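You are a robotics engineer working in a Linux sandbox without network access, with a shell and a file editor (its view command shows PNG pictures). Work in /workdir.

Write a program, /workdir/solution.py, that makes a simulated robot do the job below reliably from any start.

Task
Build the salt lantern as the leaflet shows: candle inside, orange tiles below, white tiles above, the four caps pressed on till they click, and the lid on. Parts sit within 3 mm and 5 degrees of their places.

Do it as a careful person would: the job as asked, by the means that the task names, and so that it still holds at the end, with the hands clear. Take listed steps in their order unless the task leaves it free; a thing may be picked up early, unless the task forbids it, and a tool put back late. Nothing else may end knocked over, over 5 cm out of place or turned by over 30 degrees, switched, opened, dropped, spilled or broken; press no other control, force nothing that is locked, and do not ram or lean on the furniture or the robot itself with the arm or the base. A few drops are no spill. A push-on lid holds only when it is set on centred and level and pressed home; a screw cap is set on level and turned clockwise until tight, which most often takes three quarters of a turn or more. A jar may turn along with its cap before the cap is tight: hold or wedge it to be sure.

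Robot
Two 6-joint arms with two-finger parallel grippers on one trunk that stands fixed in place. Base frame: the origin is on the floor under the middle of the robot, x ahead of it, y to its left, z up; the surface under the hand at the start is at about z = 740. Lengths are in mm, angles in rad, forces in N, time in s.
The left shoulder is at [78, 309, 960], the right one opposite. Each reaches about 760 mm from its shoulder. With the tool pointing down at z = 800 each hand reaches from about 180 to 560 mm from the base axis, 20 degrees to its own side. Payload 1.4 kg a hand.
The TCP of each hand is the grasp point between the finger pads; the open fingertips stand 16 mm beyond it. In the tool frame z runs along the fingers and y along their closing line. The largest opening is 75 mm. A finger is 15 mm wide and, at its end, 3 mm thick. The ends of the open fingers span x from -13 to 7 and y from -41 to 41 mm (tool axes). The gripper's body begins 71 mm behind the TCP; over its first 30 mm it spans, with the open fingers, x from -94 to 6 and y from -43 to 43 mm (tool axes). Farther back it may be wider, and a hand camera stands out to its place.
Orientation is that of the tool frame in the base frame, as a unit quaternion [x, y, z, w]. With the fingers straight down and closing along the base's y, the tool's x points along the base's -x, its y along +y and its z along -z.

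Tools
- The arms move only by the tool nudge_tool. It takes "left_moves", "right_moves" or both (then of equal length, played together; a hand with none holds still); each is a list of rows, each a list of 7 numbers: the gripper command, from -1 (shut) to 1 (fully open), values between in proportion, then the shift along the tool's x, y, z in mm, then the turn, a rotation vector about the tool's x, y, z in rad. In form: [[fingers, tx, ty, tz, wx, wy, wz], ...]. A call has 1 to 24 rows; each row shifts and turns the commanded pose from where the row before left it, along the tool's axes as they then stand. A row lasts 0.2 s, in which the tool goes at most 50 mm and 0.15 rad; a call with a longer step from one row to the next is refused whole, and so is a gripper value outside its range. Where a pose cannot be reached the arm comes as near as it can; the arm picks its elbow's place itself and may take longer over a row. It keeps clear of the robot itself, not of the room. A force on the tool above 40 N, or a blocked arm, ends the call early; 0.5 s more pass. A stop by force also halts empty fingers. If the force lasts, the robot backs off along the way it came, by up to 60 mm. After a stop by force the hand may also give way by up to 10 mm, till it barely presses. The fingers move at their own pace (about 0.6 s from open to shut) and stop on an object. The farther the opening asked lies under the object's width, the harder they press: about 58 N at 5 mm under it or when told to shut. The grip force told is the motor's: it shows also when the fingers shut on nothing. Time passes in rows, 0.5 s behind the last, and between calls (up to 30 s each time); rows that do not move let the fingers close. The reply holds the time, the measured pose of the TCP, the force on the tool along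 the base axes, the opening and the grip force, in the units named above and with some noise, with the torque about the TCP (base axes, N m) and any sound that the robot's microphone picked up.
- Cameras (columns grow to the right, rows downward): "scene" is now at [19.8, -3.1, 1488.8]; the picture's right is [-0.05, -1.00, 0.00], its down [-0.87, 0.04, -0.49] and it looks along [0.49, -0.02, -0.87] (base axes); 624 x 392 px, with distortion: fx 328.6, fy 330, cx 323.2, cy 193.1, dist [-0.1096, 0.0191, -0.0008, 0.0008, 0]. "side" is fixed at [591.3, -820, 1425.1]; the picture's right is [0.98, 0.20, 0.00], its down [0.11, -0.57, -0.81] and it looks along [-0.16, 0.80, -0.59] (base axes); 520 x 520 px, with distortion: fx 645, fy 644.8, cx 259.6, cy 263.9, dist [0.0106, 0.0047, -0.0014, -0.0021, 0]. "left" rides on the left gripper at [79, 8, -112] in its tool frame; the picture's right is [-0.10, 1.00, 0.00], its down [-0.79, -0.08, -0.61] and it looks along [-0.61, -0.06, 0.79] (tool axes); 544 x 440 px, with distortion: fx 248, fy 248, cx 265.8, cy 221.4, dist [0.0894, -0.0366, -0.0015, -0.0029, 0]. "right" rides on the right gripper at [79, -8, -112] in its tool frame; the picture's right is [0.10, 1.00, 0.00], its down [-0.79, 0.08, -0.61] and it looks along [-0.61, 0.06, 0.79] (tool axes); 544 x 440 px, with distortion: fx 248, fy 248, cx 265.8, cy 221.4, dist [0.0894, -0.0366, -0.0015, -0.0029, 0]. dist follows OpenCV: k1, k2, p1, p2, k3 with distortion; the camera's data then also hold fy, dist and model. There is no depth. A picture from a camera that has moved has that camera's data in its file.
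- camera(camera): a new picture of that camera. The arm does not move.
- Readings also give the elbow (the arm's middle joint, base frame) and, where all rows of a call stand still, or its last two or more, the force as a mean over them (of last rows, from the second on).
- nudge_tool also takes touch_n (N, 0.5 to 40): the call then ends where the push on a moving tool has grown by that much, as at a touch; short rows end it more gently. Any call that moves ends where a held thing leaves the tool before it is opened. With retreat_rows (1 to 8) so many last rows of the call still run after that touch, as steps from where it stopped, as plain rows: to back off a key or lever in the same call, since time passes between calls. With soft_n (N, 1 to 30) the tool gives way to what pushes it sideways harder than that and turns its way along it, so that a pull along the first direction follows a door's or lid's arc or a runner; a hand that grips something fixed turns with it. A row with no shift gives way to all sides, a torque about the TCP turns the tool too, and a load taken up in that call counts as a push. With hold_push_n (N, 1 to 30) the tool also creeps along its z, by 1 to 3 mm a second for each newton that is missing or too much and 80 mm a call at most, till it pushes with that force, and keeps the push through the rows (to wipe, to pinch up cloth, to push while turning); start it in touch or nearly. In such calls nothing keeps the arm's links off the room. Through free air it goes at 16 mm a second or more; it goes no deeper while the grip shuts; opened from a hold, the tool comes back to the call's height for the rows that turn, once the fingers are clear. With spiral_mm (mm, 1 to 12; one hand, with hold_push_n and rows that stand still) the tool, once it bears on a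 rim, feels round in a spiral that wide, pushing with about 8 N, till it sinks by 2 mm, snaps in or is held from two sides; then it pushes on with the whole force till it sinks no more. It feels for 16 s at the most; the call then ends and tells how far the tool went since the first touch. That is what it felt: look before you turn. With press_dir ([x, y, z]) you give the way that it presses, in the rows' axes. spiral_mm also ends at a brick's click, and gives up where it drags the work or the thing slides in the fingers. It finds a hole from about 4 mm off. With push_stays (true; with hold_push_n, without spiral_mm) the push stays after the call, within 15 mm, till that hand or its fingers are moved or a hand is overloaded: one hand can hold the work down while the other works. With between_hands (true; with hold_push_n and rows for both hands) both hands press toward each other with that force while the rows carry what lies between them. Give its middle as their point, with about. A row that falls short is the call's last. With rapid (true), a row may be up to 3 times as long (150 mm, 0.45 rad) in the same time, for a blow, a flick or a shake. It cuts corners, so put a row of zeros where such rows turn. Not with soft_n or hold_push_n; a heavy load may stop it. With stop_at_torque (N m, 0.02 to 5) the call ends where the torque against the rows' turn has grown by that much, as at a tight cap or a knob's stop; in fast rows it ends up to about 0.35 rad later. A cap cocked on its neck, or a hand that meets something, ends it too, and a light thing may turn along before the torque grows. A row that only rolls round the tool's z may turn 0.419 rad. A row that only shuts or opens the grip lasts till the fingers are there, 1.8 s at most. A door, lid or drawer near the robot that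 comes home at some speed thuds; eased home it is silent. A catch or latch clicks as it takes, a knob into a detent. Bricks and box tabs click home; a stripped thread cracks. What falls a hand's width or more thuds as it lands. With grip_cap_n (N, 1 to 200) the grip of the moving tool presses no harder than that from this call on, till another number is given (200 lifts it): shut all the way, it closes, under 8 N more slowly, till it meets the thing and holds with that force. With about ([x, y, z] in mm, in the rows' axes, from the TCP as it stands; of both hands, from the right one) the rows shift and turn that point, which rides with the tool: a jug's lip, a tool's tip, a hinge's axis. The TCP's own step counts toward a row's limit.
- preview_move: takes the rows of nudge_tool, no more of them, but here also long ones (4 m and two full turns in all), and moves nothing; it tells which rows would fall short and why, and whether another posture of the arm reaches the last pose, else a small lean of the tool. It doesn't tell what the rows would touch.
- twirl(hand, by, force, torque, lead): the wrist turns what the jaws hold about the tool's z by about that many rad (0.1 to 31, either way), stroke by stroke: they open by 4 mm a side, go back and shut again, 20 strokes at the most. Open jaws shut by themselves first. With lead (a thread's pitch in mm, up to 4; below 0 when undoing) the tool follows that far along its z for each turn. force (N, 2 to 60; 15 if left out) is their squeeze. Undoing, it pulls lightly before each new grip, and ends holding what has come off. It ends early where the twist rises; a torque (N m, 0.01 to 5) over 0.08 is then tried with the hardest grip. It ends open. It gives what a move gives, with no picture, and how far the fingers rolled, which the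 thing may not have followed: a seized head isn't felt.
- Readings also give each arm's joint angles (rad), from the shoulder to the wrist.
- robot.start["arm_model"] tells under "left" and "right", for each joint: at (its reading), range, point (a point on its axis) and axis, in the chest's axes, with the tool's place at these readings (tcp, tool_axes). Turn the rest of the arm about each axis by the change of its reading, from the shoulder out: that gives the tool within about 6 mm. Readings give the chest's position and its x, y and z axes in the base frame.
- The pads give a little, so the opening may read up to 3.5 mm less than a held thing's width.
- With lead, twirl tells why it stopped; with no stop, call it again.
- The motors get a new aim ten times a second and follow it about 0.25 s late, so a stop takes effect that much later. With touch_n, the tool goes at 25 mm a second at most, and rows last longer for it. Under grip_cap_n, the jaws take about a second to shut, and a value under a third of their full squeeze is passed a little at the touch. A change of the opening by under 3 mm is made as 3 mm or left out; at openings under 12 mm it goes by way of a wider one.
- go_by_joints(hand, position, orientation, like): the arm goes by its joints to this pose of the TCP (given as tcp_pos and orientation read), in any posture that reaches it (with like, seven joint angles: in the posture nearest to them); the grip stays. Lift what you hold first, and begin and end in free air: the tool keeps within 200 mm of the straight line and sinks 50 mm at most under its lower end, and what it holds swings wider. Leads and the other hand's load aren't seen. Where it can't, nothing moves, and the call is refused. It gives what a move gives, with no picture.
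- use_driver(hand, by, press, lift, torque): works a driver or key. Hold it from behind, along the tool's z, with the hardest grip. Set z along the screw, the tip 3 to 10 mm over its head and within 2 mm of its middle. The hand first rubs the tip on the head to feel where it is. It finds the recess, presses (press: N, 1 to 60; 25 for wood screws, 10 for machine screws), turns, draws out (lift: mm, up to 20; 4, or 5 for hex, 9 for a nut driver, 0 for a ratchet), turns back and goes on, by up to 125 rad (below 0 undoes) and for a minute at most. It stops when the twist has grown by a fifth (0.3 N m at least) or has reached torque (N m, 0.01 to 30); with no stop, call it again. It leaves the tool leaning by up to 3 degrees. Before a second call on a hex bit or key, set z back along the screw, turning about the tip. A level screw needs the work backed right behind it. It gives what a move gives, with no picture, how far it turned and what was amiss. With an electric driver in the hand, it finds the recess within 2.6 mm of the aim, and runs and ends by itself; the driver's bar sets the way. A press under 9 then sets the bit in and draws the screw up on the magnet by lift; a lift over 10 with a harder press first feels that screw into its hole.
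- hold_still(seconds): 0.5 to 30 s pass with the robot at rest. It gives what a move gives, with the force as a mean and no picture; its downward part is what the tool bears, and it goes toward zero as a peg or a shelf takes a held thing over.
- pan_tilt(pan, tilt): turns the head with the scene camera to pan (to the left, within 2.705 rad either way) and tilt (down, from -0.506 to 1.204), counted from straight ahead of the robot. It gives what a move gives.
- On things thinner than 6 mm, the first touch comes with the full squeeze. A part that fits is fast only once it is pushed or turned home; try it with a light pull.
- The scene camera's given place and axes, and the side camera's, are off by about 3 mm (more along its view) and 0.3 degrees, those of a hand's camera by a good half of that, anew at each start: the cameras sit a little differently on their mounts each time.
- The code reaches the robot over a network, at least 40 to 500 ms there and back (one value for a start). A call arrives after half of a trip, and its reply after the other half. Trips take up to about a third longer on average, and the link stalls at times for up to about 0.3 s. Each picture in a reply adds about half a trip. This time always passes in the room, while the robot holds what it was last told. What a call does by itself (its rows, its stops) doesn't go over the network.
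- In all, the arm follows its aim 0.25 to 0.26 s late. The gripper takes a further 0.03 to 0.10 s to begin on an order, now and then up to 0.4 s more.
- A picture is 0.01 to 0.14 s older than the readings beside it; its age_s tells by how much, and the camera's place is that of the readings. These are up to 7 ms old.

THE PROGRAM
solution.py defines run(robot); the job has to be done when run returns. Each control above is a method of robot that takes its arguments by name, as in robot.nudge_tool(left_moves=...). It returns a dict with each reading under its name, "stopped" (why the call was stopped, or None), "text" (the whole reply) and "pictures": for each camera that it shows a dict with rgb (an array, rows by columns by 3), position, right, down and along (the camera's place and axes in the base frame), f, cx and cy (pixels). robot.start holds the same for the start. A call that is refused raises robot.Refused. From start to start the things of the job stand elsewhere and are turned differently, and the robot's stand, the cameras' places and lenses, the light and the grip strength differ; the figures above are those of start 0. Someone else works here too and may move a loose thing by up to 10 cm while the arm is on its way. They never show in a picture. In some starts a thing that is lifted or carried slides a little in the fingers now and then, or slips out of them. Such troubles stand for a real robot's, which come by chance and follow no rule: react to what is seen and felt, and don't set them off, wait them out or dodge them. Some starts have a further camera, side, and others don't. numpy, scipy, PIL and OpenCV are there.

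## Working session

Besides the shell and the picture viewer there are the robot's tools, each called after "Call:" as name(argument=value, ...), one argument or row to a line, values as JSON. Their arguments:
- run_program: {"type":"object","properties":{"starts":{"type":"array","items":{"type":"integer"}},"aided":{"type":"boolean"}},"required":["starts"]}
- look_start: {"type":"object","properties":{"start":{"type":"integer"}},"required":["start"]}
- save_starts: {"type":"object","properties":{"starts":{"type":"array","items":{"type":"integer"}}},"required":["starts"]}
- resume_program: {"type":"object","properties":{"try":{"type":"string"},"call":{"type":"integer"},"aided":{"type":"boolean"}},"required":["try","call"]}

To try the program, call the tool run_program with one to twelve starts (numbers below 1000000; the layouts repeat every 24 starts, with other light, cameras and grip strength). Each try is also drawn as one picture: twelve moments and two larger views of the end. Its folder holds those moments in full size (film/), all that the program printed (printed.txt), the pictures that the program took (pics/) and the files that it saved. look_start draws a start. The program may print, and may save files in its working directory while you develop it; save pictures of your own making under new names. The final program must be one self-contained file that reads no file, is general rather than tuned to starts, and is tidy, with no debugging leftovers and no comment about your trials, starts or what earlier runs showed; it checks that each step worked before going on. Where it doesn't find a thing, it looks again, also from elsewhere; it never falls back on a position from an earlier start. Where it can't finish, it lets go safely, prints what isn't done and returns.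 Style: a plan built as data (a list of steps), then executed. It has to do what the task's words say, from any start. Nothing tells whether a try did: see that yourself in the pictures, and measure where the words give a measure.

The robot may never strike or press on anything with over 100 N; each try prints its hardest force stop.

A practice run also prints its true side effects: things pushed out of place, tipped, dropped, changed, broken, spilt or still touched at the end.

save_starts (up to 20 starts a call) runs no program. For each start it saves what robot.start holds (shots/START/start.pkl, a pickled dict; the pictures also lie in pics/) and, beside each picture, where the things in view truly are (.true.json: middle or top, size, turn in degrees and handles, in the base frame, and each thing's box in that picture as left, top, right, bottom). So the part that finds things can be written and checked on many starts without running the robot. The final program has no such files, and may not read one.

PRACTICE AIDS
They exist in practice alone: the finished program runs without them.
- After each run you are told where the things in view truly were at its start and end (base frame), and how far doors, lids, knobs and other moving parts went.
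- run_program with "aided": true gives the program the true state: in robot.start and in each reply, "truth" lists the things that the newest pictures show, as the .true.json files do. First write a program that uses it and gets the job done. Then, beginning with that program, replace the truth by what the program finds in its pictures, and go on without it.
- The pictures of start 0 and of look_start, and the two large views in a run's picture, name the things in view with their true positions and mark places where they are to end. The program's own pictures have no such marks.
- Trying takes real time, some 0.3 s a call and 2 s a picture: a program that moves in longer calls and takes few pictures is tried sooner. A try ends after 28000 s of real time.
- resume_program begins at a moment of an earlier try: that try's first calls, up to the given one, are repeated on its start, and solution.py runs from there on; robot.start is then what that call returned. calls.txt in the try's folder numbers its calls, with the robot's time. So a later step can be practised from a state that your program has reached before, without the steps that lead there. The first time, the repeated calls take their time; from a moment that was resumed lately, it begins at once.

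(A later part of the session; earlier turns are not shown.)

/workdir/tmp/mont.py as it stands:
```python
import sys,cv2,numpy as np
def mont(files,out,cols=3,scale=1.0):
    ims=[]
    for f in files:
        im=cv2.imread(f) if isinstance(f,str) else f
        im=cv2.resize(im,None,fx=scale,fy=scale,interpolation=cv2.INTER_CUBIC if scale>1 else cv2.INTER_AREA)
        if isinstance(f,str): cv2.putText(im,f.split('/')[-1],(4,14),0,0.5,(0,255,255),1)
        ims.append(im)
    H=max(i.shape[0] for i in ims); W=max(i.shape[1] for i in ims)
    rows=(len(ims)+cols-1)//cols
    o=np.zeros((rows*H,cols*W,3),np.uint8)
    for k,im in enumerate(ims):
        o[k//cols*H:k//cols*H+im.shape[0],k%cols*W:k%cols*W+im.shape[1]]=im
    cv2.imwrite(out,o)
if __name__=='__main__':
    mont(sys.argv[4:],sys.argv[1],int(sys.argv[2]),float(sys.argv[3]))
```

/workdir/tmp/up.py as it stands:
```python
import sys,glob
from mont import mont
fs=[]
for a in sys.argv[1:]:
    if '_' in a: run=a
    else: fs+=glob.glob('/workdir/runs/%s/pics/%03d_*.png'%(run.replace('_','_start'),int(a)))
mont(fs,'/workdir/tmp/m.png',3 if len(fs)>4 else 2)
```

View /workdir/tmp/m.png

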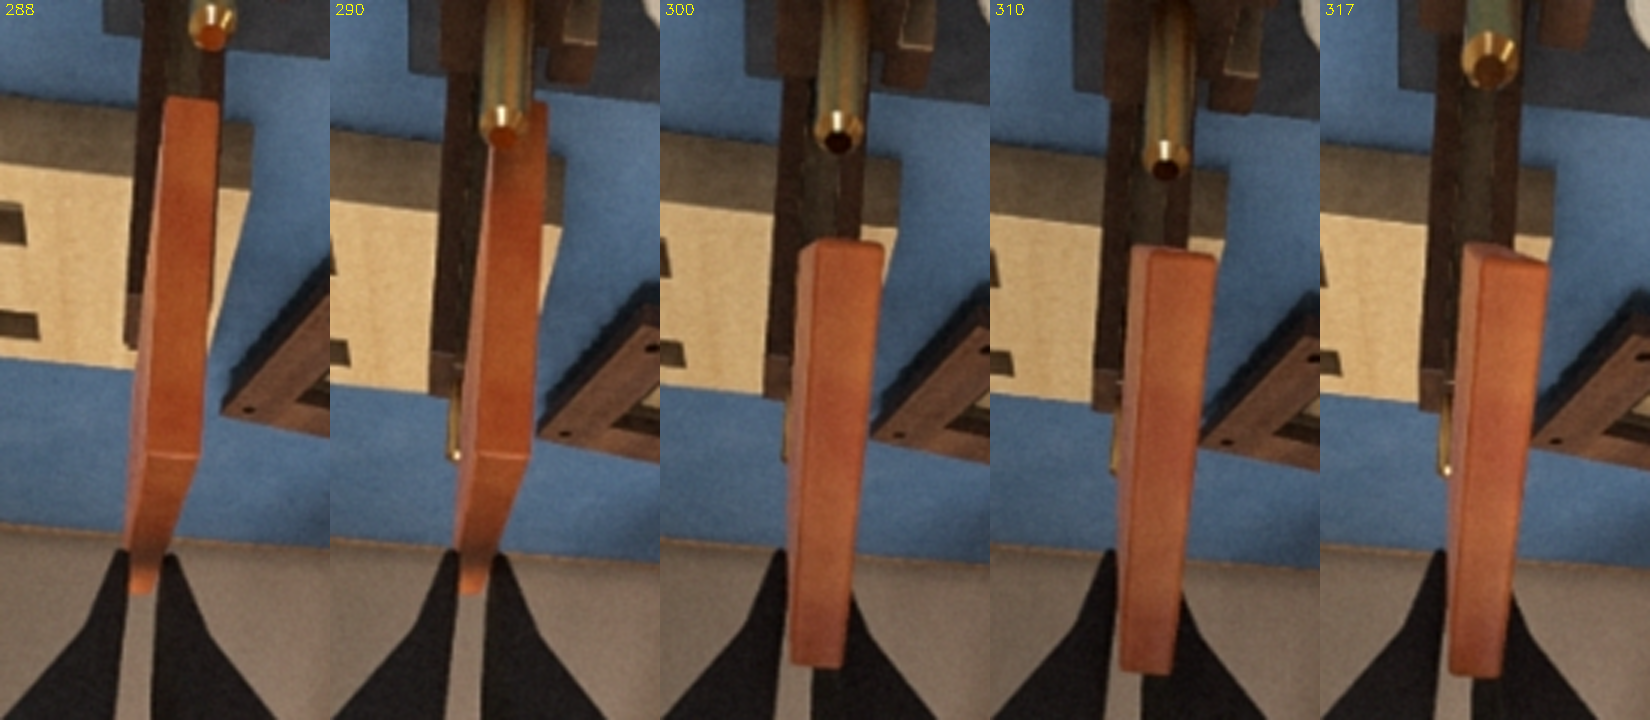

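```bash
cd /workdir && cat src/z_dev.py; ls runs/027_start204/pics | grep -v png | head -3; awk '$2>1080 && $2<1500 && $4=="camera"' runs/027_start211/calls.txt | awk '{printf "%s:%s ", $1,$2}'; echo; awk '$4=="camera"' runs/027_start211/calls.txt | awk '{print $1, $2}' > tmp/c.txt; ls runs/027_start211/pics | grep png | grep -v '^000' | sort -n | paste - tmp/c.txt | awk '$3>1080 && $3<1500 {printf "%s@%s ", $1,$3}'
```

```text
# ================================================================ DEV ONLY
import pickle, time, os, traceback, sys
np.set_printoptions(precision=2, suppress=True, linewidth=220)
DEV = SimpleNamespace(calls=0, n=0, log=[], truth=None, t0=time.time())


def yaw_of(pose):
    return np.arctan2(pose[1, 0], pose[0, 0])


def dev_draw(w, v, label=''):
    im = np.ascontiguousarray((255 * (v.rgb[..., ::-1] / 255.) ** .75).astype(np.uint8))
    if w.things:
        s = w.samples(v, w.things)
        if len(s.owner):
            o, c = v.nearest_edges(s.pixels, s.normals, 2)
            for u, a, b, sh in zip(s.pixels, o, c, s.sharp):
                x, y = np.round(u).astype(int)
                im[y, x] = (255, 255, 0) if not sh else (0, 255, 0) if abs(a) < .8 and b > .15 else (0, 0, 255)
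    cv2.putText(im, label, (4, 14), 0, 0.5, (0, 255, 255), 1)
    return im


class DevRobot:
    def __init__(s, robot):
        s.r, s.start, s.Refused = robot, robot.start, robot.Refused

    def __getattr__(s, name):
        def call(**kw):
            dev_flush()
            try: r = getattr(s.r, name)(**kw)
            except s.Refused as e: print('   !! REFUSED', name, e); raise
            DEV.calls += 1
            if name == 'camera':
                DEV.truth = r.get('truth'); dev_truth()
            ex = [l for l in r['text'].split('\n') if not l.startswith(('left_', 'right_', 'chest', 'head', 'clock', 'taken', 'truth', 'stops so far', 'stopped in')) and 'joints allow' not in l]
            if ex or r['stopped']:
                print('   !!', r['stopped'], ex)
            return r
        return call


DEV.known = []
def dev_truth():
    ts = DEV.truth['things'] if isinstance(DEV.truth, dict) else DEV.truth or []
    json.dump(ts, open('t%03d.json' % DEV.n, 'w'))


import json
LOG = open('log.txt', 'w') if os.path.basename(os.path.dirname(os.getcwd())) == 'runs' else sys.stdout
_print = print
def print(*a, **k):
    _print(*a, file=LOG, flush=True)
    if str(a[0]).startswith(('TROUBLE', 'Not done', 'Setback', 'Done: put the lid')): _print(*a)


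def dev_flush():
    if getattr(DEV, 'view', None):
        (w, v, n), DEV.view = DEV.view, None
        cv2.imwrite('v%03d_%s.jpg' % (n, v.name), dev_draw(w, v, '%d call %d' % (n, DEV.calls)), [1, 92])


_picture = Rig.picture
def picture(self, name, fingers=False):
    DEV.n += 1
    dev_flush(); state = dev_dumps((self.world, self.room))
    v = _picture(self, name, fingers)
    open('w%03d_%03d_%s.pkl' % (DEV.n, DEV.calls, name), 'wb').write(state)
    DEV.view = self.world, v, DEV.n
    return v
Rig.picture = picture

_look = Rig.look
def look(self, name, but=(), fingers=False):
    w = self.world
    t0 = w.tool(name) if name in SIDES else None
    v = _look(self, name, but, fingers)
    e = w.tool(name)[:3, 3] - t0[:3, 3] if name in SIDES else ''
    print('    v%d' % DEV.n, name, 'ok' if v.placed else 'UNPLACED', e, ' '.join('%s%.2f' % (t.kind[:3], t.fit) for t in w.things if t.seen > 15 and t.fit < .6))
    return v
Rig.look = look


def dev_save(rig, name, extra=None):
    state = {k: v for k, v in rig.__dict__.items() if k != 'robot'}
    open(name, 'wb').write(dev_dumps((state, extra, DEV.calls, DEV.n)))


class DevPickler(pickle.Pickler):
    def reducer_override(self, obj):
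        if isinstance(obj, Shape):
            for k, v in SHAPES.items():
                if v is obj: return eval, ('__import__("builtins").DEVNS["SHAPES"]["%s"]' % k,)
        if isinstance(obj, type) and obj.__name__ in globals() and globals()[obj.__name__] is obj and obj.__module__ not in ('types',) and not obj.__module__.startswith(('numpy', 'scipy')):
            return eval, ('__import__("builtins").DEVNS["%s"]' % obj.__name__,)
        return NotImplemented


def dev_dumps(x):
    import io
    f = io.BytesIO(); DevPickler(f).dump(x); return f.getvalue()

import builtins
builtins.DEVNS = globals()


def fm(v):
    return '[' + ' '.join('%.1f' % a for a in np.r_[v[:3], np.array(v[3:]) / DEG]) + ']'


def dev_wrap(owner, name, after=None, before=None):
    old = getattr(owner, name) if not isinstance(owner, dict) else owner[name]
    def new(*a, **k):
        pre = before(*a, **k) if before else None
        r = old(*a, **k)
        if after: after(r, pre, *a, **k)
        return r
    owner.__setitem__(name, new) if isinstance(owner, dict) else setattr(owner, name, new)

def _fm(r, pre, w, view, thing, *a, **k):
    d = to_vector(inverse(pre) @ w.local(thing))
    tr = [t for t in (DEV.truth['things'] if isinstance(DEV.truth, dict) else DEV.truth or []) if thing.kind.split()[-1] in t['name']]
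    c = apply(w.pose(thing), thing.shape.centre); tt = ''
    if tr:
        t = min(tr, key=lambda t: np.linalg.norm(t['centre'] - c))
        if np.linalg.norm(t['centre'] - c) < 40: tt = 'TRUE %s tilt %s/%.1f' % (fm(t['centre'] - c), t['tilt'], lean_of(w.pose(thing)) / DEG)
    st = DEV.trials[0]
    if r is not False and st: tt += ' was %.1f:%.1f' % (st.ayes, st.noes)
    print('      %s%s %s fit %.2f/%d (%s) d%s' % (thing.kind, '(held)' if thing.hand else '', {None: 'LOST', False: 'steady', True: 'MOVED'}[r], thing.fit, thing.seen, DEV.votes, fm(d)), tt)
dev_wrap(World, 'fit_moved', _fm, lambda w, view, thing, *a, **k: (setattr(DEV, 'trials', []), w.local(thing))[1])
DEV.trials = []
dev_wrap(World, 'trial_fit', lambda r, *a: DEV.trials.append(r) if len(DEV.trials) < 3 else 0)

dev_wrap(World, 'note_fit', lambda r, pre, w, t: setattr(DEV, 'votes', '%.1f:%.1f s%.1f' % (t.ayes, t.noes, t.surprise)))
def _creep(r, pre, rig, side, pose, rows, force=(0, 0, 0), calm=True):
    t = rig.world.tool(side); f = getattr(DEV, 'carry', None)
    print('    c%d creep err' % DEV.calls, fm(t[:3, 3] - pose[:3, 3]), 'miss ' + fm(to_vector(inverse(f.aim()) @ f.world.pose(f.thing))) if f and f.thing.hand and f.thing in f.world.things else '', 'F', fm(rig.reply[side + '_ft_force']), force if any(force) else '')
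dev_wrap(Rig, 'creep', _creep)
dev_wrap(Rig, 'grip', lambda r, pre, rig, side, o, *a: print('    c%d grip %d -> %.1f, tool moved' % (DEV.calls, o, rig.world.arms[side].width), fm(rig.world.tool(side)[:3, 3] - pre)), lambda rig, side, *a: rig.world.tool(side)[:3, 3])
def _carry(r, pre, c, rig, move, aim):
    DEV.carry = c; DEV.moves += 1; DEV.armed = None
    if DEV.drops.get(c.thing.kind) and not getattr(c.thing, 'astray', 0) and np.linalg.norm((aim() - rig.world.base_pose())[:2, 3]) < 80:
        DEV.armed = DEV.drops[c.thing.kind].pop(0)
    if DEV.drops.get('move ' + c.thing.kind) and np.linalg.norm((aim() - rig.world.base_pose())[:2, 3]) < 80:
        d = DEV.drops['move ' + c.thing.kind].pop(0); print('   FAKE MOVE', d)
        for t in [c.thing] + (rig.world.of_kind('stand') if c.thing.kind == 'frame' else []): t.anchor = shift(*d) @ t.anchor
    f = lambda T: '%.0f head %.0f' % (np.arctan2(-T[2, 0], -T[2, 2]) / DEG, np.arctan2(-T[0, 1], T[1, 1]) / DEG)
    P = rig.world.pose(c.thing)
    print('== take', c.thing.kind, fm(apply(P, c.thing.shape.centre)), move.side, 'tilt', f(P @ move.grasp), 'w%d cost %.1f' % (move.grip.width, move.cost), 'pinch', fm(apply(move.grasp, move.grip.pad)),
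          '->', fm(apply(aim(), c.thing.shape.centre)), 'tilt', f(aim() @ move.grasp), 'move', DEV.moves, 't=%.0f' % rig.reply['clock'])
dev_wrap(Carry, '__init__', _carry)
DEV.moves = 0
def _save(rig, step):
    dev_flush(); dev_save(rig, 's%03d.pkl' % DEV.calls); print('## state at call', DEV.calls, step.kind)
    if DEV.moves >= DEV.cfg.get('parts', 99): raise KeyboardInterrupt
dev_wrap(globals(), 'advance', None, _save)
dev_wrap(Rig, 'travel', lambda r, p, rig, s, g: np.linalg.norm((rig.reading(s) - rig.command[s])[:3, 3]) > 8 and print('    lag', fm((rig.reading(s) - rig.command[s])[:3, 3])))
dev_wrap(Carry, 'give_up', None, lambda c: print('   give_up at call', DEV.calls, sys.exc_info()[1]))
dev_wrap(globals(), 'look_closer', None, lambda rig, t: print('   LOOK CLOSER', t.kind, 'call', DEV.calls))
dev_wrap(Clue, 'suspects', lambda r, pre, c: print('   suspects v%d' % DEV.n, c.kind, [fm(p) for p in r]))
def dev_true(kind, c):
    tr = [t for t in (DEV.truth['things'] if isinstance(DEV.truth, dict) else DEV.truth or []) if kind.split()[-1] in t['name']]
    if not tr: return ''
    t = min(tr, key=lambda t: np.linalg.norm(t['centre'] - c))
    return 'TRUE %s %s tilt %s yaw %s' % (t['name'][:6], fm(t['centre'] - c), t['tilt'], t['yaw'])
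def _examined(r, pre, rig, kind, point, seats):
    print('   EXAMINE', kind, fm(point), 'v%d..%d' % (pre + 1, DEV.n), 'seats', len(seats), '->', r and '%s lean %.0f yaw %.0f %s %s' % (
        fm(apply(rig.world.pose(r), r.shape.centre)), lean_of(rig.world.pose(r)) / DEG, yaw_of(rig.world.pose(r)) / DEG,
        'SEATED' if r.seat is not None else '', dev_true(kind, apply(rig.world.pose(r), r.shape.centre))))
dev_wrap(globals(), 'examine', _examined, lambda *a: DEV.n)

_Rig = Rig.__init__
def _init(self, robot):
    DEV.rig = self; _Rig(self, DevRobot(robot))
Rig.__init__ = _init

# deliberate drops, to practise the recovery: cfg['drops'][start] = {move number: [phase, fraction]}
_sweep = Rig.sweep
def sweep(self, side, waypoints, *a):
    d = 0, getattr(DEV, 'armed', None)
    if d[1] is not None and self.world.held(side):
        DEV.armed = None
        pts = [self.commanded(side)] + list(waypoints)
        L = np.r_[0, np.cumsum([np.linalg.norm(tool_pose(side, p)[:3, 3] - tool_pose(side, q)[:3, 3]) for p, q in zip(pts, pts[1:])])]
        k = int(np.searchsorted(L, d[1] * L[-1])); k = min(max(k, 1), len(pts) - 1)
        mid = pts[k - 1] + (pts[k] - pts[k - 1]) * (d[1] * L[-1] - L[k - 1]) / (L[k] - L[k - 1])
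        _sweep(self, side, pts[1:k] + [mid], *a)
        print('   DROP at', fm(self.world.tool(side)[:3, 3]))
        self.grip(side, self.world.arms[side].width + 20, 3); self.grip(side, 0, 3)
        raise Trouble('dropped on purpose')
    _sweep(self, side, waypoints, *a)
Rig.sweep = sweep

_run = run
def run(robot):
    DEV.cfg = DEV_CFG
    DEV.drops = dict(DEV.cfg.get('drops', {}).get(os.getcwd().split('start')[-1].split('_')[0], {}))
    try: _run(robot)
    except KeyboardInterrupt: pass
    except Exception: print(traceback.format_exc()); print('TROUBLE end', traceback.format_exc().splitlines()[-1])
    try:
        dev_save(DEV.rig, 'x%03d.pkl' % DEV.calls)
        if DEV.cfg.get('parts', 99) < 99:
            for h in SIDES: DEV.rig.park(h)
        DEV.rig.picture('scene')
    except Exception: print(traceback.format_exc())
    dev_flush()
000_left.json
000_right.json
000_scene.json
595:1090.3 603:1104.5 606:1110.3 609:1114.3 611:1116.9 613:1118.8 616:1122.2 619:1129.3 621:1132.3 630:1148.0 635:1160.1 638:1164.0 642:1170.0 644:1171.9 647:1175.7 651:1183.7 653:1186.5 665:1209.4 668:1217.3 671:1221.1 673:1222.9 676:1226.3 679:1232.5 681:1235.3 693:1258.2 696:1265.7 699:1269.5 701:1271.2 704:1274.5 707:1280.1 709:1282.9 719:1302.0 724:1314.7 730:1325.2 733:1331.8 737:1341.4 744:1357.0 747:1362.0 752:1373.6 757:1386.1 760:1390.8 765:1402.0 770:1412.4 775:1422.3 778:1428.5 783:1439.3 786:1446.1 790:1455.7 796:1469.1 800:1477.6 803:1483.5 808:1492.2 
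649_left.png@1090.3 657_left.png@1104.5 660_left.png@1110.3 663_left.png@1114.3 665_left.png@1116.9 667_left.png@1118.8 671_left.png@1122.2 674_left.png@1129.3 676_left.png@1132.3 685_left.png@1148.0 690_right.png@1160.1 693_right.png@1164.0 697_right.png@1170.0 699_right.png@1171.9 702_right.png@1175.7 707_right.png@1183.7 709_right.png@1186.5 721_right.png@1209.4 724_right.png@1217.3 727_right.png@1221.1 729_right.png@1222.9 732_right.png@1226.3 735_right.png@1232.5 737_right.png@1235.3 750_right.png@1258.2 753_right.png@1265.7 756_right.png@1269.5 758_right.png@1271.2 761_right.png@1274.5 764_right.png@1280.1 766_right.png@1282.9 776_right.png@1302.0 782_left.png@1314.7 788_scene.png@1325.2 791_right.png@1331.8 795_right.png@1341.4 802_left.png@1357.0 805_left.png@1362.0 810_right.png@1373.6 815_left.png@1386.1 818_left.png@1390.8 824_right.png@1402.0 829_left.png@1412.4 834_right.png@1422.3 837_right.png@1428.5 842_left.png@1439.3 845_left.png@1446.1 849_left.png@1455.7 855_right.png@1469.1 860_right.png@1477.6 863_right.png@1483.5 868_left.png@1492.2 
```

```bash
cd /workdir/tmp && python3 up.py 027_211 776 782 788 791 795 802 805 810 815
```

```text
(no output)
```

View /workdir/tmp/m.png

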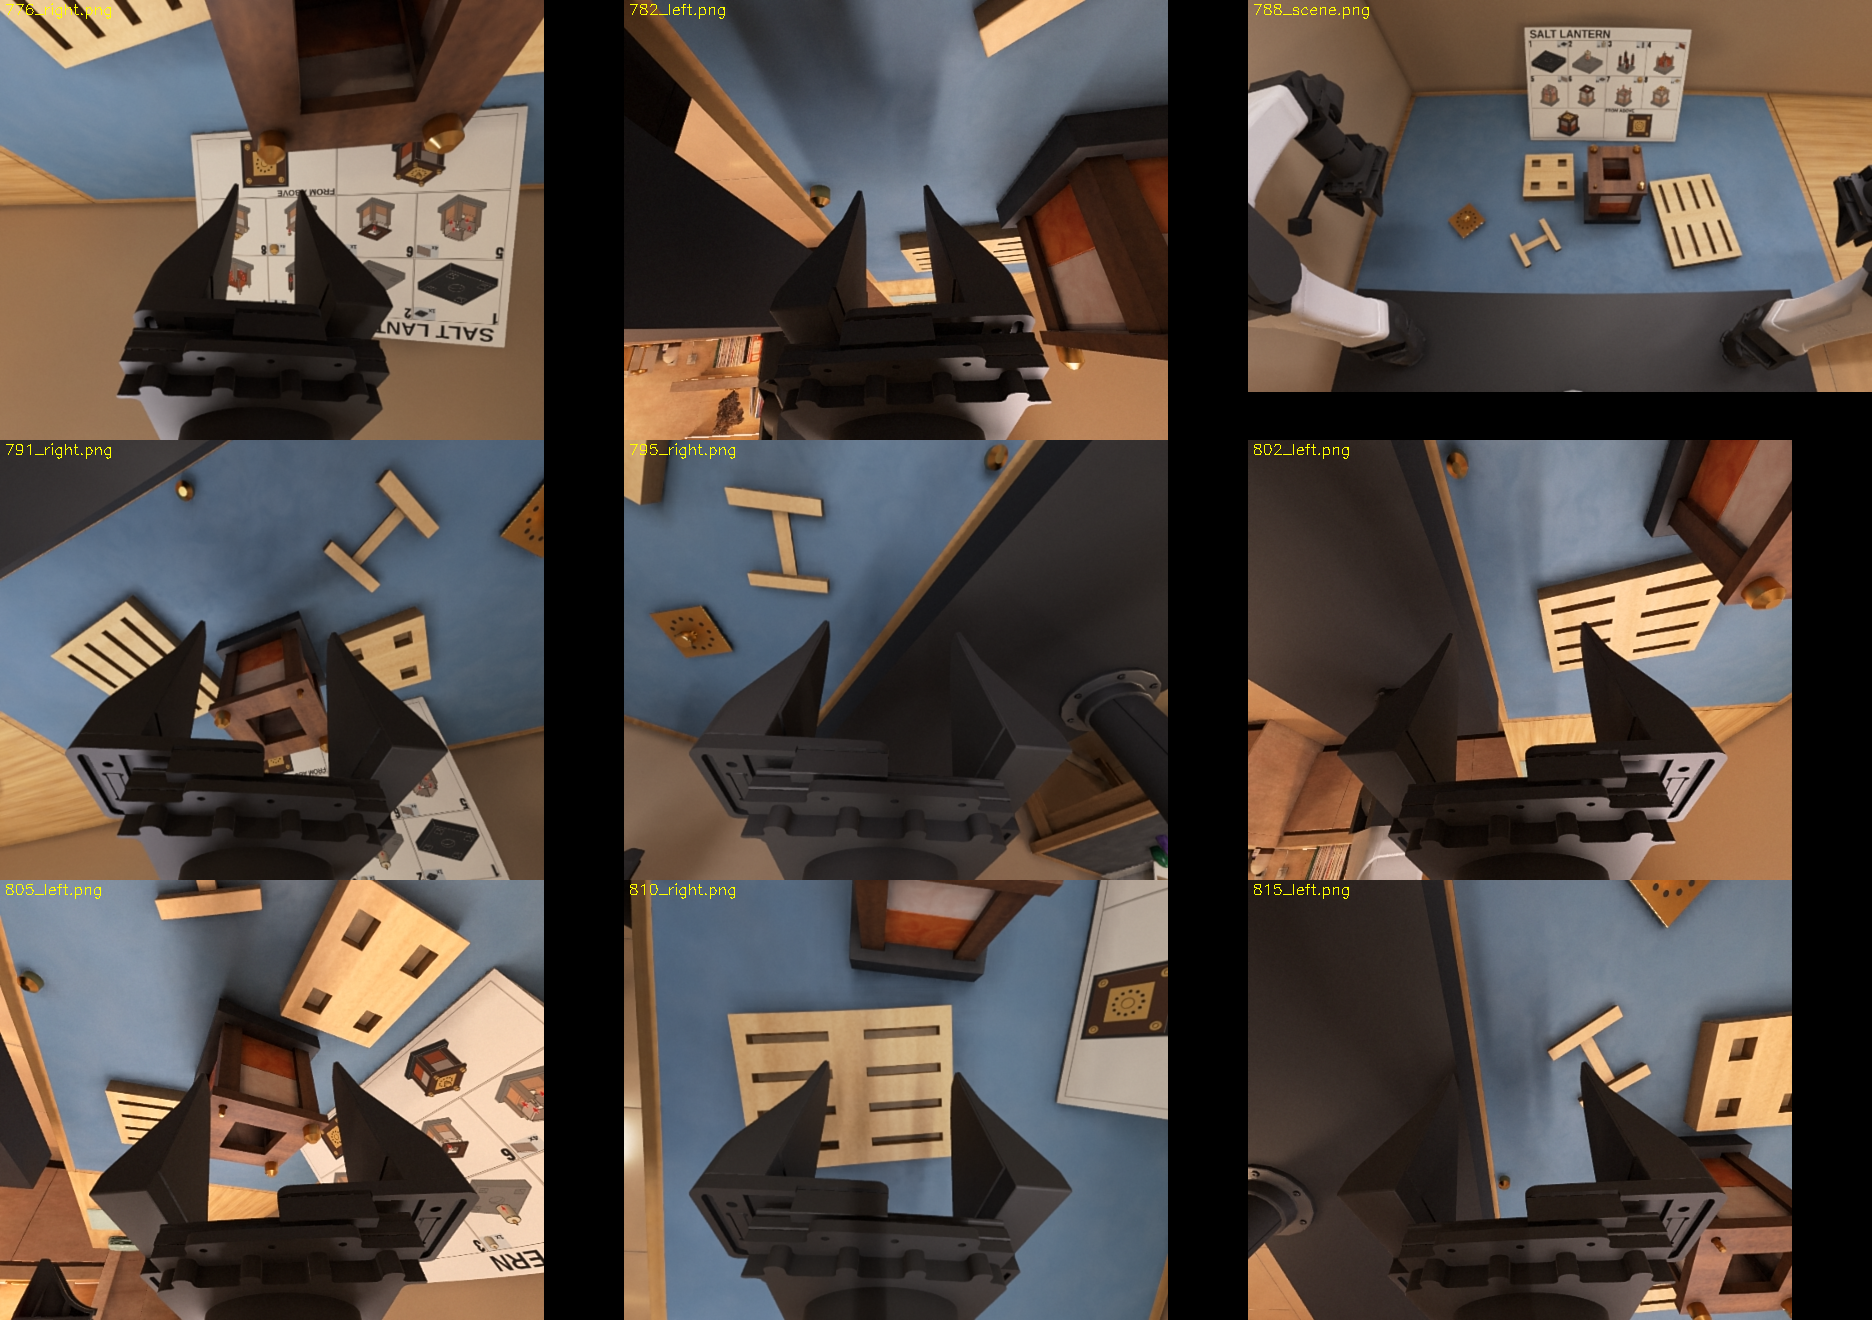

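```bash
cd /workdir && cat src/f_survey.py; grep -n "class Palette" -A75 src/*.py | cut -d- -f3- | head -110
```

```text
# ---------------------------------------------------------------- surveying the table

WORK_AREA = (140, 740, -640, 520)
ON_TABLE = spread(4, 4, 0.1, 0.03, 0.03, 3)
STANDING = {
    "rack": Pattern("rack", (115, 85), 0, 25, np.pi),
    "base": Pattern("base", (70, 70), 0, BASE_TOP, np.pi / 2),
    "frame": Pattern("frame", (63, 63), STAND_HEIGHT, 25, np.pi / 2, shift(z=STAND_HEIGHT), hole=30),
    "holder": Pattern("holder", (65, 65), 0, 29, np.pi / 2),
    "lid": Pattern("lid", (35, 35), 4, 7, np.pi / 2),
    "candle": Pattern("candle", (19,), 0, 43, 0),
    "cap": Pattern("cap", (9,), 0, 12, 0),
}
LEAST_SCORE = {"rack": 0.25, "base": 0.45, "frame": 0.35, "holder": 0.25, "lid": 0.6, "candle": 0.6, "cap": 0.75}
WANTED = {"cap": 4}
SURVEY_POSES = {
    "left": [(300, 190, 985, -25, 5), (370, 170, 975, 0, 25), (400, 110, 985, -75, 25)],
    "right": [(300, -190, 985, 20, 5), (370, -260, 940, 0, 25), (400, -140, 975, 75, 25)],
}


def hand_at(x, y, z, heading, tilt):
    return shift(x, y, z) @ pointing(heading * DEG, tilt * DEG)


def unexplained(world, view):
    """Mask of the pixels that no known thing accounts for."""
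    free, to_camera = view.clear.copy(), inverse(world.camera(view))
    for thing in world.things:
        for corners in thing.shape.bulk:
            points = apply(to_camera @ world.pose(thing), box_points(*corners, 30))
            if (points[:, 2] > 20).sum() > 3:
                view.cover(points[points[:, 2] > 20], 1, free)
    return free


def is_taken(world, pose, pattern):
    """Whether a pose lies within something known."""
    probe = np.array([[0, 0, 3, 0.7 * min(pattern.half)]])
    return gaps(pose[None], probe, at_rest(world)).min() < 0


def contents(world, fixture):
    """Adds what stands in the slots of the holder or the rack, or under the frame."""
    if fixture.kind == "holder":
        return [world.add("post", spot(35 * a, 35 * b, 13, np.pi * (a > 0)),
                          spread(0.4, 0.4, 0.1, 0.2, 0.2, 1), fixture) for a, b in CORNERS]
    if fixture.kind == "frame":
        return [world.add("stand", shift(z=-STAND_HEIGHT), spread(1, 1, 0.1, 0.1, 0.1, 1), fixture)]
    if fixture.kind == "rack":
        return [world.add("white tile", spot(x, y, 11), spread(0.5, 0.4, 0.1, 0.5, 0.1, 0.5), fixture)
                for x in (-60, 60) for y in (-60, -20, 20, 60)]
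    return []


def discover(world, view, pattern, area=WORK_AREA):
    """Looks in a picture for one more thing of a pattern, and adds it to the world."""
    for score, pose in find_pattern(view, world.camera(view), unexplained(world, view), pattern, area):
        if score < LEAST_SCORE[pattern.kind]:
            break
        if is_taken(world, pose, pattern):
            continue
        thing = world.add(pattern.kind, pose, ON_TABLE)
        group = [thing] + contents(world, thing)
        trial = world.trial_fit(view, group)
        if trial and trial.share > 0.72 and trial.good[0] > 0.6 * trial.seen[0]:
            world.keep_fit(trial)
            return thing
        for member in group:
            world.forget(member)
    return None


def discover_missing(world, view, kinds=tuple(STANDING)):
    for kind in kinds:
        while len(world.of_kind(kind)) < WANTED.get(kind, 1) and discover(world, view, STANDING[kind]):
            pass


def sort_tiles(world, view):
    """Tells the four orange tiles from the four white ones."""
    tiles, to_camera = world.of_kind("white tile") + world.of_kind("orange tile"), inverse(world.camera(view))
    line = [(x, 0, z) for x in np.linspace(-36, 36, 9) for z in (45, 50)]
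    tiles.sort(key=lambda tile: np.median(view.pick(
        view.tones[..., 1], view.project(apply(to_camera @ world.pose(tile), line)))))
    for index, tile in enumerate(tiles):
        tile.kind = "orange tile" if index < 4 else "white tile"
        tile.shape = SHAPES[tile.kind]


def find_leaflet(world, view):
    """The pose of the middle of the leaflet's foot."""
    solid = (1 - 2 * view.colour("mat")) * unexplained(world, view)
    rim = np.array([(0, y, 0, 0, 0, -1) for y in np.linspace(-190, 190, 14)]
                   + [(0, s * LEAFLET[0], z, 0, s, 0) for s in (1, -1) for z in np.linspace(15, 135, 6)], float)
    best = np.array([670, -50, 0])
    for steps, counts, margin in (((8, 8, 0.04), (16, 40, 5), 9), ((2, 2, 0.008), (5, 5, 5), 4)):
        places = best + np.mgrid[tuple(slice(-n, n + 1) for n in counts)].reshape(3, -1).T * steps
        poses = turn(Z, places[:, 2]) @ LEAFLET_LEAN
        poses[:, :3, 3] = np.c_[places[:, :2], np.full(len(places), TABLE)]
        poses = inverse(world.camera(view)) @ poses
        score = sum(sign * view.pick(solid, view.project(apply(poses, rim[:, :3] - sign * margin * rim[:, 3:]))).mean(1)
                    for sign in (1, -1))
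        best = places[score > score.max() - 0.03].mean(0)
    return spot(best[0], best[1], TABLE, best[2]) @ LEAFLET_LEAN


def survey_room(world, view):
    """The table, the robot's body and the wall beside the mat, as obstacles."""
    table = np.moveaxis(np.mgrid[300:900:4, -700:700:4, TABLE:TABLE + 1][..., 0], 0, -1)
    pixels = view.project(apply(inverse(world.camera(view)), table))
    mat = (view.pick(view.colour("mat"), pixels) > 0.5) * view.pick(view.clear, pixels)
    wall = table[0, mat.sum(0) > 15, 1].max(initial=470) + 15
    room = {"table": [box(550, 1200, TABLE - 100, TABLE, 650)], "body": ROBOT_BODY,
            "wall": [box(700, 150, 0, 2000, 500, wall + 150)]}
    return {name: Obstacle(np.eye(4), np.array(boxes, float), name) for name, boxes in room.items()}


def survey(rig):
    """Finds the parts with the head's camera, and lets each arm learn its errors from them."""
    world = rig.world
    for side in SIDES:
        above = shift(z=max(0, PARKED[side][2, 3] - rig.command[side][2, 3])) @ rig.command[side]
        rig.sweep(side, [rig.joints_for(side, pose) for pose in (above, PARKED[side])])
    for pan, tilt in ((0, 1.05), (0.15, 1.0), (-0.15, 1.1)):
        rig.note(rig.robot.pan_tilt(pan=pan, tilt=tilt))
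        rig.note(rig.robot.hold_still(seconds=0.5))
        view = rig.picture("scene")
        discover_missing(world, view)
        if all(world.of_kind(kind) for kind in ("base", "holder", "rack")):
            break
    else:
        raise Trouble("the base, the posts' holder and the tiles' rack weren't all found")
    sort_tiles(world, view)
    if not rig.room:
        rig.room = survey_room(world, view)
        world.add("leaflet", inverse(world.base_pose()) @ find_leaflet(world, view), CREEP, world.of_kind("base")[0])
    rig.palette.study(rig, view)
    for side, poses in SURVEY_POSES.items():
        placed = 0
        for pose in poses * 2:
            rig.travel(side, hand_at(*pose))
            view = rig.look(side, fingers=True)
            placed += view.placed
            if view.placed:
                discover_missing(world, view)
                rig.palette.study(rig, view)
            if placed == len(poses):
                break
        if not placed:
            raise Trouble(f"the {side} hand's camera didn't make out the parts")
        rig.park(side)
src/e_motion.py:105:class Palette:
    """Learns from pictures of known things which tones each colour takes on, and how far the mat goes."""
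    lowest, steps, size = np.array([-3.2, -3.2, -0.45]), np.array([0.15, 0.08, 0.02]), (32, 48, 40)

    def __init__(self):
        self.counts = {name: np.zeros(self.size) for name in COLOURS}
        self.mat = np.array([(400, 0), (400, 0)], float)

    def bins(self, view):
        bins = ((view.tones - self.lowest) / self.steps).astype(int)
        return np.ravel_multi_index(np.moveaxis(bins, -1, 0), self.size, "clip")

    def likelihood(self, view, name):
        return gaussian_filter(self.counts[name], 1.0).ravel()[self.bins(view)] / (self.counts[name].sum() + 1)

    def study(self, rig, view):
        """Learns from a picture, and returns what the known things should look like in it."""
        camera, rays, size = rig.world.camera(view), view.rays(), view.clear.shape
        depth = ((camera[2, 3] - TABLE) / (-rays @ camera[2, :3]).clip(0.05)).reshape(size)
        colours = np.full(size, "mat", "U8")
        for thing in rig.world.things:
            own = depth_in([(thing.shape, rig.world.pose(thing))], camera, rays).reshape(size)
            colours[own < depth], depth = thing.shape.colour, np.minimum(own, depth)
        points = apply(camera, rays.reshape(size + (3,)) * depth[..., None])
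        flat, area = points[..., :2], np.reshape(WORK_AREA, (2, 2)).T
        mat = (colours == "mat") & (view.colour("mat") > 0.9) & ((flat > area[0]) & (flat < area[1])).all(2)
        mat = np.r_[self.mat, flat[cv2.erode(mat * view.clear, np.ones((9, 9))) > 0]]
        self.mat = np.array([mat.min(0), mat.max(0)])
        on_mat = ((flat > self.mat[0] + 22) & (flat < self.mat[1] - 22)).all(2)
        within = on_mat * cv2.erode((colours != "any").astype(np.uint8), np.ones((9, 9))) * view.clear
        masks = {name: (colours == name).astype(np.uint8) for name in COLOURS}
        for name, mask in masks.items():
            seen = self.bins(view)[cv2.erode(mask, np.ones((3, 3))) * within > 0]
            self.counts[name] += np.bincount(seen, minlength=np.prod(self.size)).reshape(self.size)
        return SimpleNamespace(depth=depth, points=points, within=within, masks=masks)


class Rig:
    """The robot, driven in true poses: the world model's errors are taken out of each command."""

    def __init__(self, robot):
        self.robot, self.world, self.palette, self.room = robot, World(), Palette(), {}
        self.unease = 0.0       # how much chance goes into the choice of grasps, so that a new try differs
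        self.heard = ""         # what the replies have told since this was last emptied
        self.note(robot.start)
        self.command = {side: self.reading(side) for side in SIDES}
        self.opening = dict.fromkeys(SIDES, FULL_OPENING)
        self.trim = {side: np.zeros(6) for side in SIDES}
        for side in SIDES:
            self.world.view(side, robot.start["pictures"][side])

    def note(self, reply):
        self.reply = reply
        for side, arm in self.world.arms.items():
            arm.q, arm.width = joint_angles(side, self.reading(side)), reply[side + "_gripper_width"]

    def reading(self, side):
        pose = shift(*self.reply[side + "_tcp_pos"])
        pose[:3, :3] = Rotation.from_quat(self.reply[side + "_orientation"]).as_matrix()
        return pose

    def play(self, side, joints):
        """Commands one set of joint angles a row."""
        poses, rows = [], []
        for pose in tool_pose(side, np.clip(joints, LOWER_LIMITS + 0.01, UPPER_LIMITS - 0.01)):
            last = poses[-1] if poses else self.command[side]
            step = to_vector(inverse(last) @ pose)
            count = int(max(np.linalg.norm(step[:3]) / 48, np.linalg.norm(step[3:]) / 0.145)) + 1
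            poses += list(between(last, pose, count))
        for last, pose in zip([self.command[side]] + poses, poses):
            rows.append([self.opening[side] / FULL_OPENING * 2 - 1] + to_vector(inverse(last) @ pose).tolist())
        for first in range(0, len(rows), 24):
            self.note(self.robot.nudge_tool(**{side + "_moves": rows[first:first + 24]}))
            self.command[side] = poses[min(first + 24, len(rows)) - 1]
            self.check_reply(side)
```

```bash
cd /workdir && cat src/e_motion.py
```

```text
# ---------------------------------------------------------------- moving

STIFFNESS = np.array([80, 80, 80, 10, 10, 10.0])                    # N m for each rad
STICTION = np.array([0.2, 0.4, -0.45, 0.55, 0.4, 0.35]) * DEG       # about what a joint stays behind
APPROACH = 45.0                                                     # a hand comes down from this far above
PARKED = {"left": spot(275, 385, 975) @ DOWN, "right": spot(215, -500, 975) @ DOWN}
HAND_BULK = np.array([((-95, -65, -240), (15, 65, 17)), ((0, -30, -145), (105, 30, -100))], float)


def other_side(side):
    return next(name for name in SIDES if name != side)


@dataclass(eq=False)
class Obstacle:
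    pose: np.ndarray
    boxes: np.ndarray
    owner: object = None


def at_rest(world, without=()):
    """The things that no hand holds, as obstacles."""
    return [Obstacle(world.pose(thing), thing.shape.bulk, thing)
            for thing in world.things if not thing.hand and thing not in without]


def chunks(mask, size=200):
    """The indices at which a mask is set, a few at a time."""
    indices = np.flatnonzero(mask)
    return [indices[first:first + size] for first in range(0, len(indices), size)]


def gaps(tools, spheres, obstacles, far=40.0):
    """For each tool pose, the gap between the spheres and each obstacle, up to far."""
    points = apply(tools, spheres[:, :3])
    low, high = (points - spheres[:, 3:]).min(1) - far, (points + spheres[:, 3:]).max(1) + far
    out = np.full((len(tools), len(obstacles)), float(far))
    for index, obstacle in enumerate(obstacles):
        for corners in obstacle.boxes:
            middle, half = apply(obstacle.pose, corners.mean(0)), (corners[1] - corners[0]) / 2
            extent = abs(obstacle.pose[:3, :3]) @ half
            near = ((middle + extent > low) & (middle - extent < high)).all(1)
            if near.any():
                beyond = abs((points[near] - middle) @ obstacle.pose[:3, :3]) - half
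                gap = np.linalg.norm(beyond.clip(0), axis=2) + beyond.max(2).clip(None, 0) - spheres[:, 3]
                out[near, index] = np.minimum(out[near, index], gap.min(1))
    return out


def arm_gaps(side, tools, obstacles, far=40.0):
    """For each tool pose, the gap between the arm behind the hand and each obstacle, up to far."""
    frames = links(side, joint_angles(side, tools))
    return np.min([gaps(frames[link], spheres, obstacles, far) for link, spheres in ARM_SPHERES.items()], 0)


def find_route(side, start, goal, spheres, obstacles, rng, wanted=16.0):
    """Joint waypoints from one tool pose to another that keep clear of the obstacles.

    Near its ends, a route may pass an obstacle as closely as those ends do.
    """
    def room(tools):
        return np.minimum(gaps(tools, spheres, obstacles, wanted + 2), arm_gaps(side, tools, obstacles, wanted + 2))

    ends = np.array([start, goal])
    end_gaps = np.minimum(room(ends) - 1.5, wanted)

    def is_free(a, b, near):
        tools = tool_pose(side, np.linspace(a, b, int(abs(a - b).max() / 0.02) + 3))
        away = np.linalg.norm(tools[:, None, :3, 3] - ends[:, :3, 3], axis=2)
        needed = (end_gaps + 0.2 * (away[..., None] - near).clip(0)).min(1).clip(None, wanted)
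        return (room(tools) >= needed).all()

    poses = [start, goal] + [shift(z=up) @ end for end in ends for up in (25, 50, 80, 110, 150, 190)]
    for near in (12, 40, 80, 120):
        nodes = joint_angles(side, np.array(poses))
        usable = (joint_room(nodes) > 0.07) & (room(np.array(poses)).min(1) > end_gaps.min())
        nodes = nodes[usable | (np.arange(len(nodes)) < 2)]
        tips = tool_pose(side, nodes)[:, :3, 3]
        cost = (np.linalg.norm(tips[:, None] - tips, axis=2) + 100 * abs(nodes[:, None] - nodes).max(2) + 30)
        checked = np.eye(len(nodes), dtype=bool)
        while (~checked).any() and checked.sum() < 500:
            lengths, before = dijkstra(cost, indices=0, return_predecessors=True)
            if not np.isfinite(lengths[1]):
                break
            path = [1]
            while path[0]:
                path.insert(0, before[path[0]])
            for a, b in zip(path, path[1:]):
                if not checked[a, b]:
                    checked[a, b] = checked[b, a] = True
                    if not is_free(nodes[a], nodes[b], near):
                        cost[a, b] = cost[b, a] = 0
                        break
            else:
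                return nodes[path]
        for _ in range(25):
            pose = between(start, goal, 8)[rng.integers(8)]
            pose[:3, 3] += rng.uniform((-160, -90, 0), (90, 90, 200))
            poses.append(pose @ turn(Y, rng.uniform(-0.3, 0.4)))
    raise Trouble(f"no free way for the {side} hand")


class Palette:
    """Learns from pictures of known things which tones each colour takes on, and how far the mat goes."""
    lowest, steps, size = np.array([-3.2, -3.2, -0.45]), np.array([0.15, 0.08, 0.02]), (32, 48, 40)

    def __init__(self):
        self.counts = {name: np.zeros(self.size) for name in COLOURS}
        self.mat = np.array([(400, 0), (400, 0)], float)

    def bins(self, view):
        bins = ((view.tones - self.lowest) / self.steps).astype(int)
        return np.ravel_multi_index(np.moveaxis(bins, -1, 0), self.size, "clip")

    def likelihood(self, view, name):
        return gaussian_filter(self.counts[name], 1.0).ravel()[self.bins(view)] / (self.counts[name].sum() + 1)

    def study(self, rig, view):
        """Learns from a picture, and returns what the known things should look like in it."""
        camera, rays, size = rig.world.camera(view), view.rays(), view.clear.shape
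        depth = ((camera[2, 3] - TABLE) / (-rays @ camera[2, :3]).clip(0.05)).reshape(size)
        colours = np.full(size, "mat", "U8")
        for thing in rig.world.things:
            own = depth_in([(thing.shape, rig.world.pose(thing))], camera, rays).reshape(size)
            colours[own < depth], depth = thing.shape.colour, np.minimum(own, depth)
        points = apply(camera, rays.reshape(size + (3,)) * depth[..., None])
        flat, area = points[..., :2], np.reshape(WORK_AREA, (2, 2)).T
        mat = (colours == "mat") & (view.colour("mat") > 0.9) & ((flat > area[0]) & (flat < area[1])).all(2)
        mat = np.r_[self.mat, flat[cv2.erode(mat * view.clear, np.ones((9, 9))) > 0]]
        self.mat = np.array([mat.min(0), mat.max(0)])
        on_mat = ((flat > self.mat[0] + 22) & (flat < self.mat[1] - 22)).all(2)
        within = on_mat * cv2.erode((colours != "any").astype(np.uint8), np.ones((9, 9))) * view.clear
        masks = {name: (colours == name).astype(np.uint8) for name in COLOURS}
        for name, mask in masks.items():
            seen = self.bins(view)[cv2.erode(mask, np.ones((3, 3))) * within > 0]
            self.counts[name] += np.bincount(seen, minlength=np.prod(self.size)).reshape(self.size)
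        return SimpleNamespace(depth=depth, points=points, within=within, masks=masks)


class Rig:
    """The robot, driven in true poses: the world model's errors are taken out of each command."""

    def __init__(self, robot):
        self.robot, self.world, self.palette, self.room = robot, World(), Palette(), {}
        self.unease = 0.0       # how much chance goes into the choice of grasps, so that a new try differs
        self.heard = ""         # what the replies have told since this was last emptied
        self.note(robot.start)
        self.command = {side: self.reading(side) for side in SIDES}
        self.opening = dict.fromkeys(SIDES, FULL_OPENING)
        self.trim = {side: np.zeros(6) for side in SIDES}
        for side in SIDES:
            self.world.view(side, robot.start["pictures"][side])

    def note(self, reply):
        self.reply = reply
        for side, arm in self.world.arms.items():
            arm.q, arm.width = joint_angles(side, self.reading(side)), reply[side + "_gripper_width"]

    def reading(self, side):
        pose = shift(*self.reply[side + "_tcp_pos"])
        pose[:3, :3] = Rotation.from_quat(self.reply[side + "_orientation"]).as_matrix()
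        return pose

    def play(self, side, joints):
        """Commands one set of joint angles a row."""
        poses, rows = [], []
        for pose in tool_pose(side, np.clip(joints, LOWER_LIMITS + 0.01, UPPER_LIMITS - 0.01)):
            last = poses[-1] if poses else self.command[side]
            step = to_vector(inverse(last) @ pose)
            count = int(max(np.linalg.norm(step[:3]) / 48, np.linalg.norm(step[3:]) / 0.145)) + 1
            poses += list(between(last, pose, count))
        for last, pose in zip([self.command[side]] + poses, poses):
            rows.append([self.opening[side] / FULL_OPENING * 2 - 1] + to_vector(inverse(last) @ pose).tolist())
        for first in range(0, len(rows), 24):
            self.note(self.robot.nudge_tool(**{side + "_moves": rows[first:first + 24]}))
            self.command[side] = poses[min(first + 24, len(rows)) - 1]
            self.check_reply(side)

    def check_reply(self, side):
        self.heard += self.reply["text"]
        hindrances = re.findall(f"out of reach|{side} [a-z ]* leant on something", self.reply["text"])
        if self.reply["stopped"] or hindrances:
            self.command[side], self.trim[side] = self.reading(side), np.zeros(6)
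            raise Trouble(f"the {side} arm fell short: {self.reply['stopped'] or hindrances[0]}")

    def restate(self, side):
        """Gives the command once more as a whole pose, since many rows don't quite add up to it."""
        pose = self.command[side]
        with contextlib.suppress(self.robot.Refused):
            self.note(self.robot.go_by_joints(hand=side, position=pose[:3, 3].tolist(),
                                              orientation=Rotation.from_matrix(pose[:3, :3]).as_quat().tolist(),
                                              like=list(self.reply[side + "_joint angles"])))
            self.check_reply(side)

    def commanded(self, side):
        return joint_angles(side, self.command[side])

    def joints_for(self, side, pose, force=(0, 0, 0)):
        """The command that brings the tool truly to a pose, and has it push there with a force."""
        q = joint_angles(side, pose)
        if joint_room(q) < 0:
            raise Trouble(f"the {side} arm can't reach that far")
        point, held = pose[:3, 3], self.world.held(side)
        weight = (0, 0, 9.8 * held.shape.mass if held else 0)
        give = joint_torques(joint_twists(side, q), point, np.add(force, weight)) / STIFFNESS
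        return q - self.world.joint_error(side, q) @ self.world.x + give + self.trim[side]

    def sweep(self, side, waypoints, pace=30.0, rest=1):
        """Goes through joint waypoints, easing in and out of each."""
        joints = [self.commanded(side)]
        for goal in waypoints:
            step = to_vector(inverse(tool_pose(side, joints[-1])) @ tool_pose(side, goal))
            count = int(max(np.linalg.norm(step[:3]), 330 * np.linalg.norm(step[3:])) / pace) + 2
            eased = (1 - np.cos(np.pi * np.arange(1, count + 1) / count)) / 2
            joints += list(joints[-1] + eased[:, None] * (goal - joints[-1]))
        self.play(side, joints[1:] + joints[-1:] * rest)

    def glide(self, side, pose, pace=12.0, rest=1):
        """Goes straight to a pose."""
        goal = tool_pose(side, self.joints_for(side, pose))
        count = int(np.linalg.norm(goal[:3, 3] - self.command[side][:3, 3]) / pace) + 1
        joints = list(joint_angles(side, between(self.command[side], goal, count)))
        self.play(side, joints + joints[-1:] * rest)

    def creep(self, side, pose, rows, force=(0, 0, 0), calm=True):
        """Goes a short way, shaking the joints a little so that their friction doesn't hold them back."""
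        start, goal = self.commanded(side), self.joints_for(side, pose, force)
        shakes = [3] * rows + [2, 1, 0, 0] * calm
        self.play(side, [start + (goal - start) * min(1, (row + 1) / rows) + STICTION * size * (-1) ** row
                         for row, size in enumerate(shakes)] + [goal] * (not calm))

    def settle(self, side, pose, tolerance, point, tries=3):
        """Works a point of the tool up to its place; tells whether it had to move."""
        def miss():
            return np.linalg.norm(apply(self.world.tool(side), point) - apply(pose, point))

        for attempt in range(tries):
            if miss() < tolerance:
                return attempt > 0
            if attempt:
                behind = joint_angles(side, pose) - self.world.true_joints(side)
                self.trim[side] += behind * min(0.6, 0.01 / abs(behind).max())
            self.creep(side, pose, 2)
        if miss() > 5:
            raise Trouble(f"the {side} hand doesn't get to its place")
        return True

    def grip(self, side, opening, rest=2):
        self.opening[side] = opening
        self.play(side, [self.commanded(side)] * rest)

    def bulk(self, side):
        """The hand and what it holds, as spheres in the tool's axes."""
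        spheres = hand_spheres(side, round(max(self.world.arms[side].width, self.opening[side])))
        held = self.world.held(side)
        if held:
            skin = apply(self.world.local(held), held.shape.skin)
            spheres = np.r_[spheres, np.c_[skin, np.zeros(len(skin))]]
        return spheres

    def way_out(self, side, tool):
        """The freest level shift from a tool pose that draws a held part out from under the robot's plate."""
        held, plate = self.world.held(side), SHAPES["plate"]
        corners = apply(self.world.pose(held), held.shape.corners)
        need = max(0, plate.high[X] + 22 - corners[:, X].min()) * (corners[:, Z].max() < plate.low[Z])
        shifts = np.array([shift(need * ahead, need * aside)
                           for ahead in (1, 0.85, 0.7) for aside in (0, -0.5, 0.5, -1, 1)])
        return shifts[gaps(shifts @ tool, self.bulk(side), at_rest(self.world), 6).min(1).argmax()]

    def rise(self, side):
        """Goes straight up, gently at first, till what the hand holds is clear, or its fingers can move freely."""
        tool, held = shift(z=15) @ self.world.tool(side), self.world.held(side)
        out = self.way_out(side, tool) if held else np.eye(4)
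        tools = np.array([shift(z=up) @ out @ tool for up in np.arange(APPROACH - 15, 115, 8)])
        if held:
            room = gaps(tools @ self.world.local(held), held.shape.spheres, at_rest(self.world), 4)
        else:
            spheres = np.concatenate([hand_spheres(side, opening) for opening in (0, 25, 50, 75)])
            room = gaps(tools, spheres[spheres[:, 2] > -60], at_rest(self.world), 7)
        self.creep(side, tool, 3, calm=False)
        if out[X, 3]:
            self.creep(side, out @ tool, int(out[X, 3] / 7) + 2)
        self.glide(side, tools[np.where(joint_room(joint_angles(side, tools)) > 0.05, room.min(1), -np.inf).argmax()])

    def standing(self, without=()):
        """The room and the things at rest in it, as obstacles."""
        return [*self.room.values(), *at_rest(self.world, without)]

    def obstacles(self, side):
        """Everything that a hand has to keep clear of."""
        return self.standing() + [Obstacle(self.world.tool(other_side(side)), HAND_BULK)]

    def leeway(self, side, tools, opening):
        """How far the joints stay from their limits at each tool pose; below 0 where the body is in the way."""
        q = joint_angles(side, tools) - self.world.joint_error(side, joint_angles(side, PARKED[side])) @ self.world.x
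        room = np.minimum(joint_room(q), q[:, 2] - LOWER_LIMITS[2] - 0.19)
        for chunk in chunks(room > 0):
            body = gaps(tool_pose(side, q[chunk]), hand_spheres(side, opening), [self.room["body"]])
            room[chunk[body[:, 0] < 0]] = -1
        return room

    def travel(self, side, goal):
        """Goes to a pose through free air."""
        self.trim[side] = np.zeros(6)
        ends = self.world.tool(side), goal
        readings = self.reading(side), tool_pose(side, self.joints_for(side, goal))
        # The robot minds its body by its readings, so the body also counts where they make it seem to be.
        seeming = [Obstacle(end @ inverse(read), ROBOT_BODY) for end, read in zip(ends, readings)]
        route = find_route(side, *ends, self.bulk(side), self.obstacles(side) + seeming, self.world.rng)
        pace = 24.0 if self.world.held(side) else 30.0
        self.sweep(side, [self.joints_for(side, tool_pose(side, q)) for q in route[1:]], pace, 2)
        self.restate(side)
        if np.linalg.norm((self.reading(side) - self.command[side])[:3, 3]) > 18:
            raise Trouble(f"something holds the {side} hand back")

    def is_parked(self, side):
        return np.linalg.norm(self.world.tool(side)[:3, 3] - PARKED[side][:3, 3]) < 30

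    def park(self, side):
        if not self.is_parked(side):
            self.travel(side, PARKED[side])

    def picture(self, name, fingers=False):
        view = self.world.view(name, self.robot.camera(camera=name)["pictures"][name])
        if fingers:
            self.world.fit_fingers(view)
        self.world.blank_robot(view)
        return view

    def look(self, name, but=(), fingers=False):
        """Takes a picture and fits all things at rest to it, but for some."""
        view = self.picture(name, fingers)
        view.placed = self.world.fit(view, [t for t in self.world.things if not t.hand and t not in but])
        return view
```

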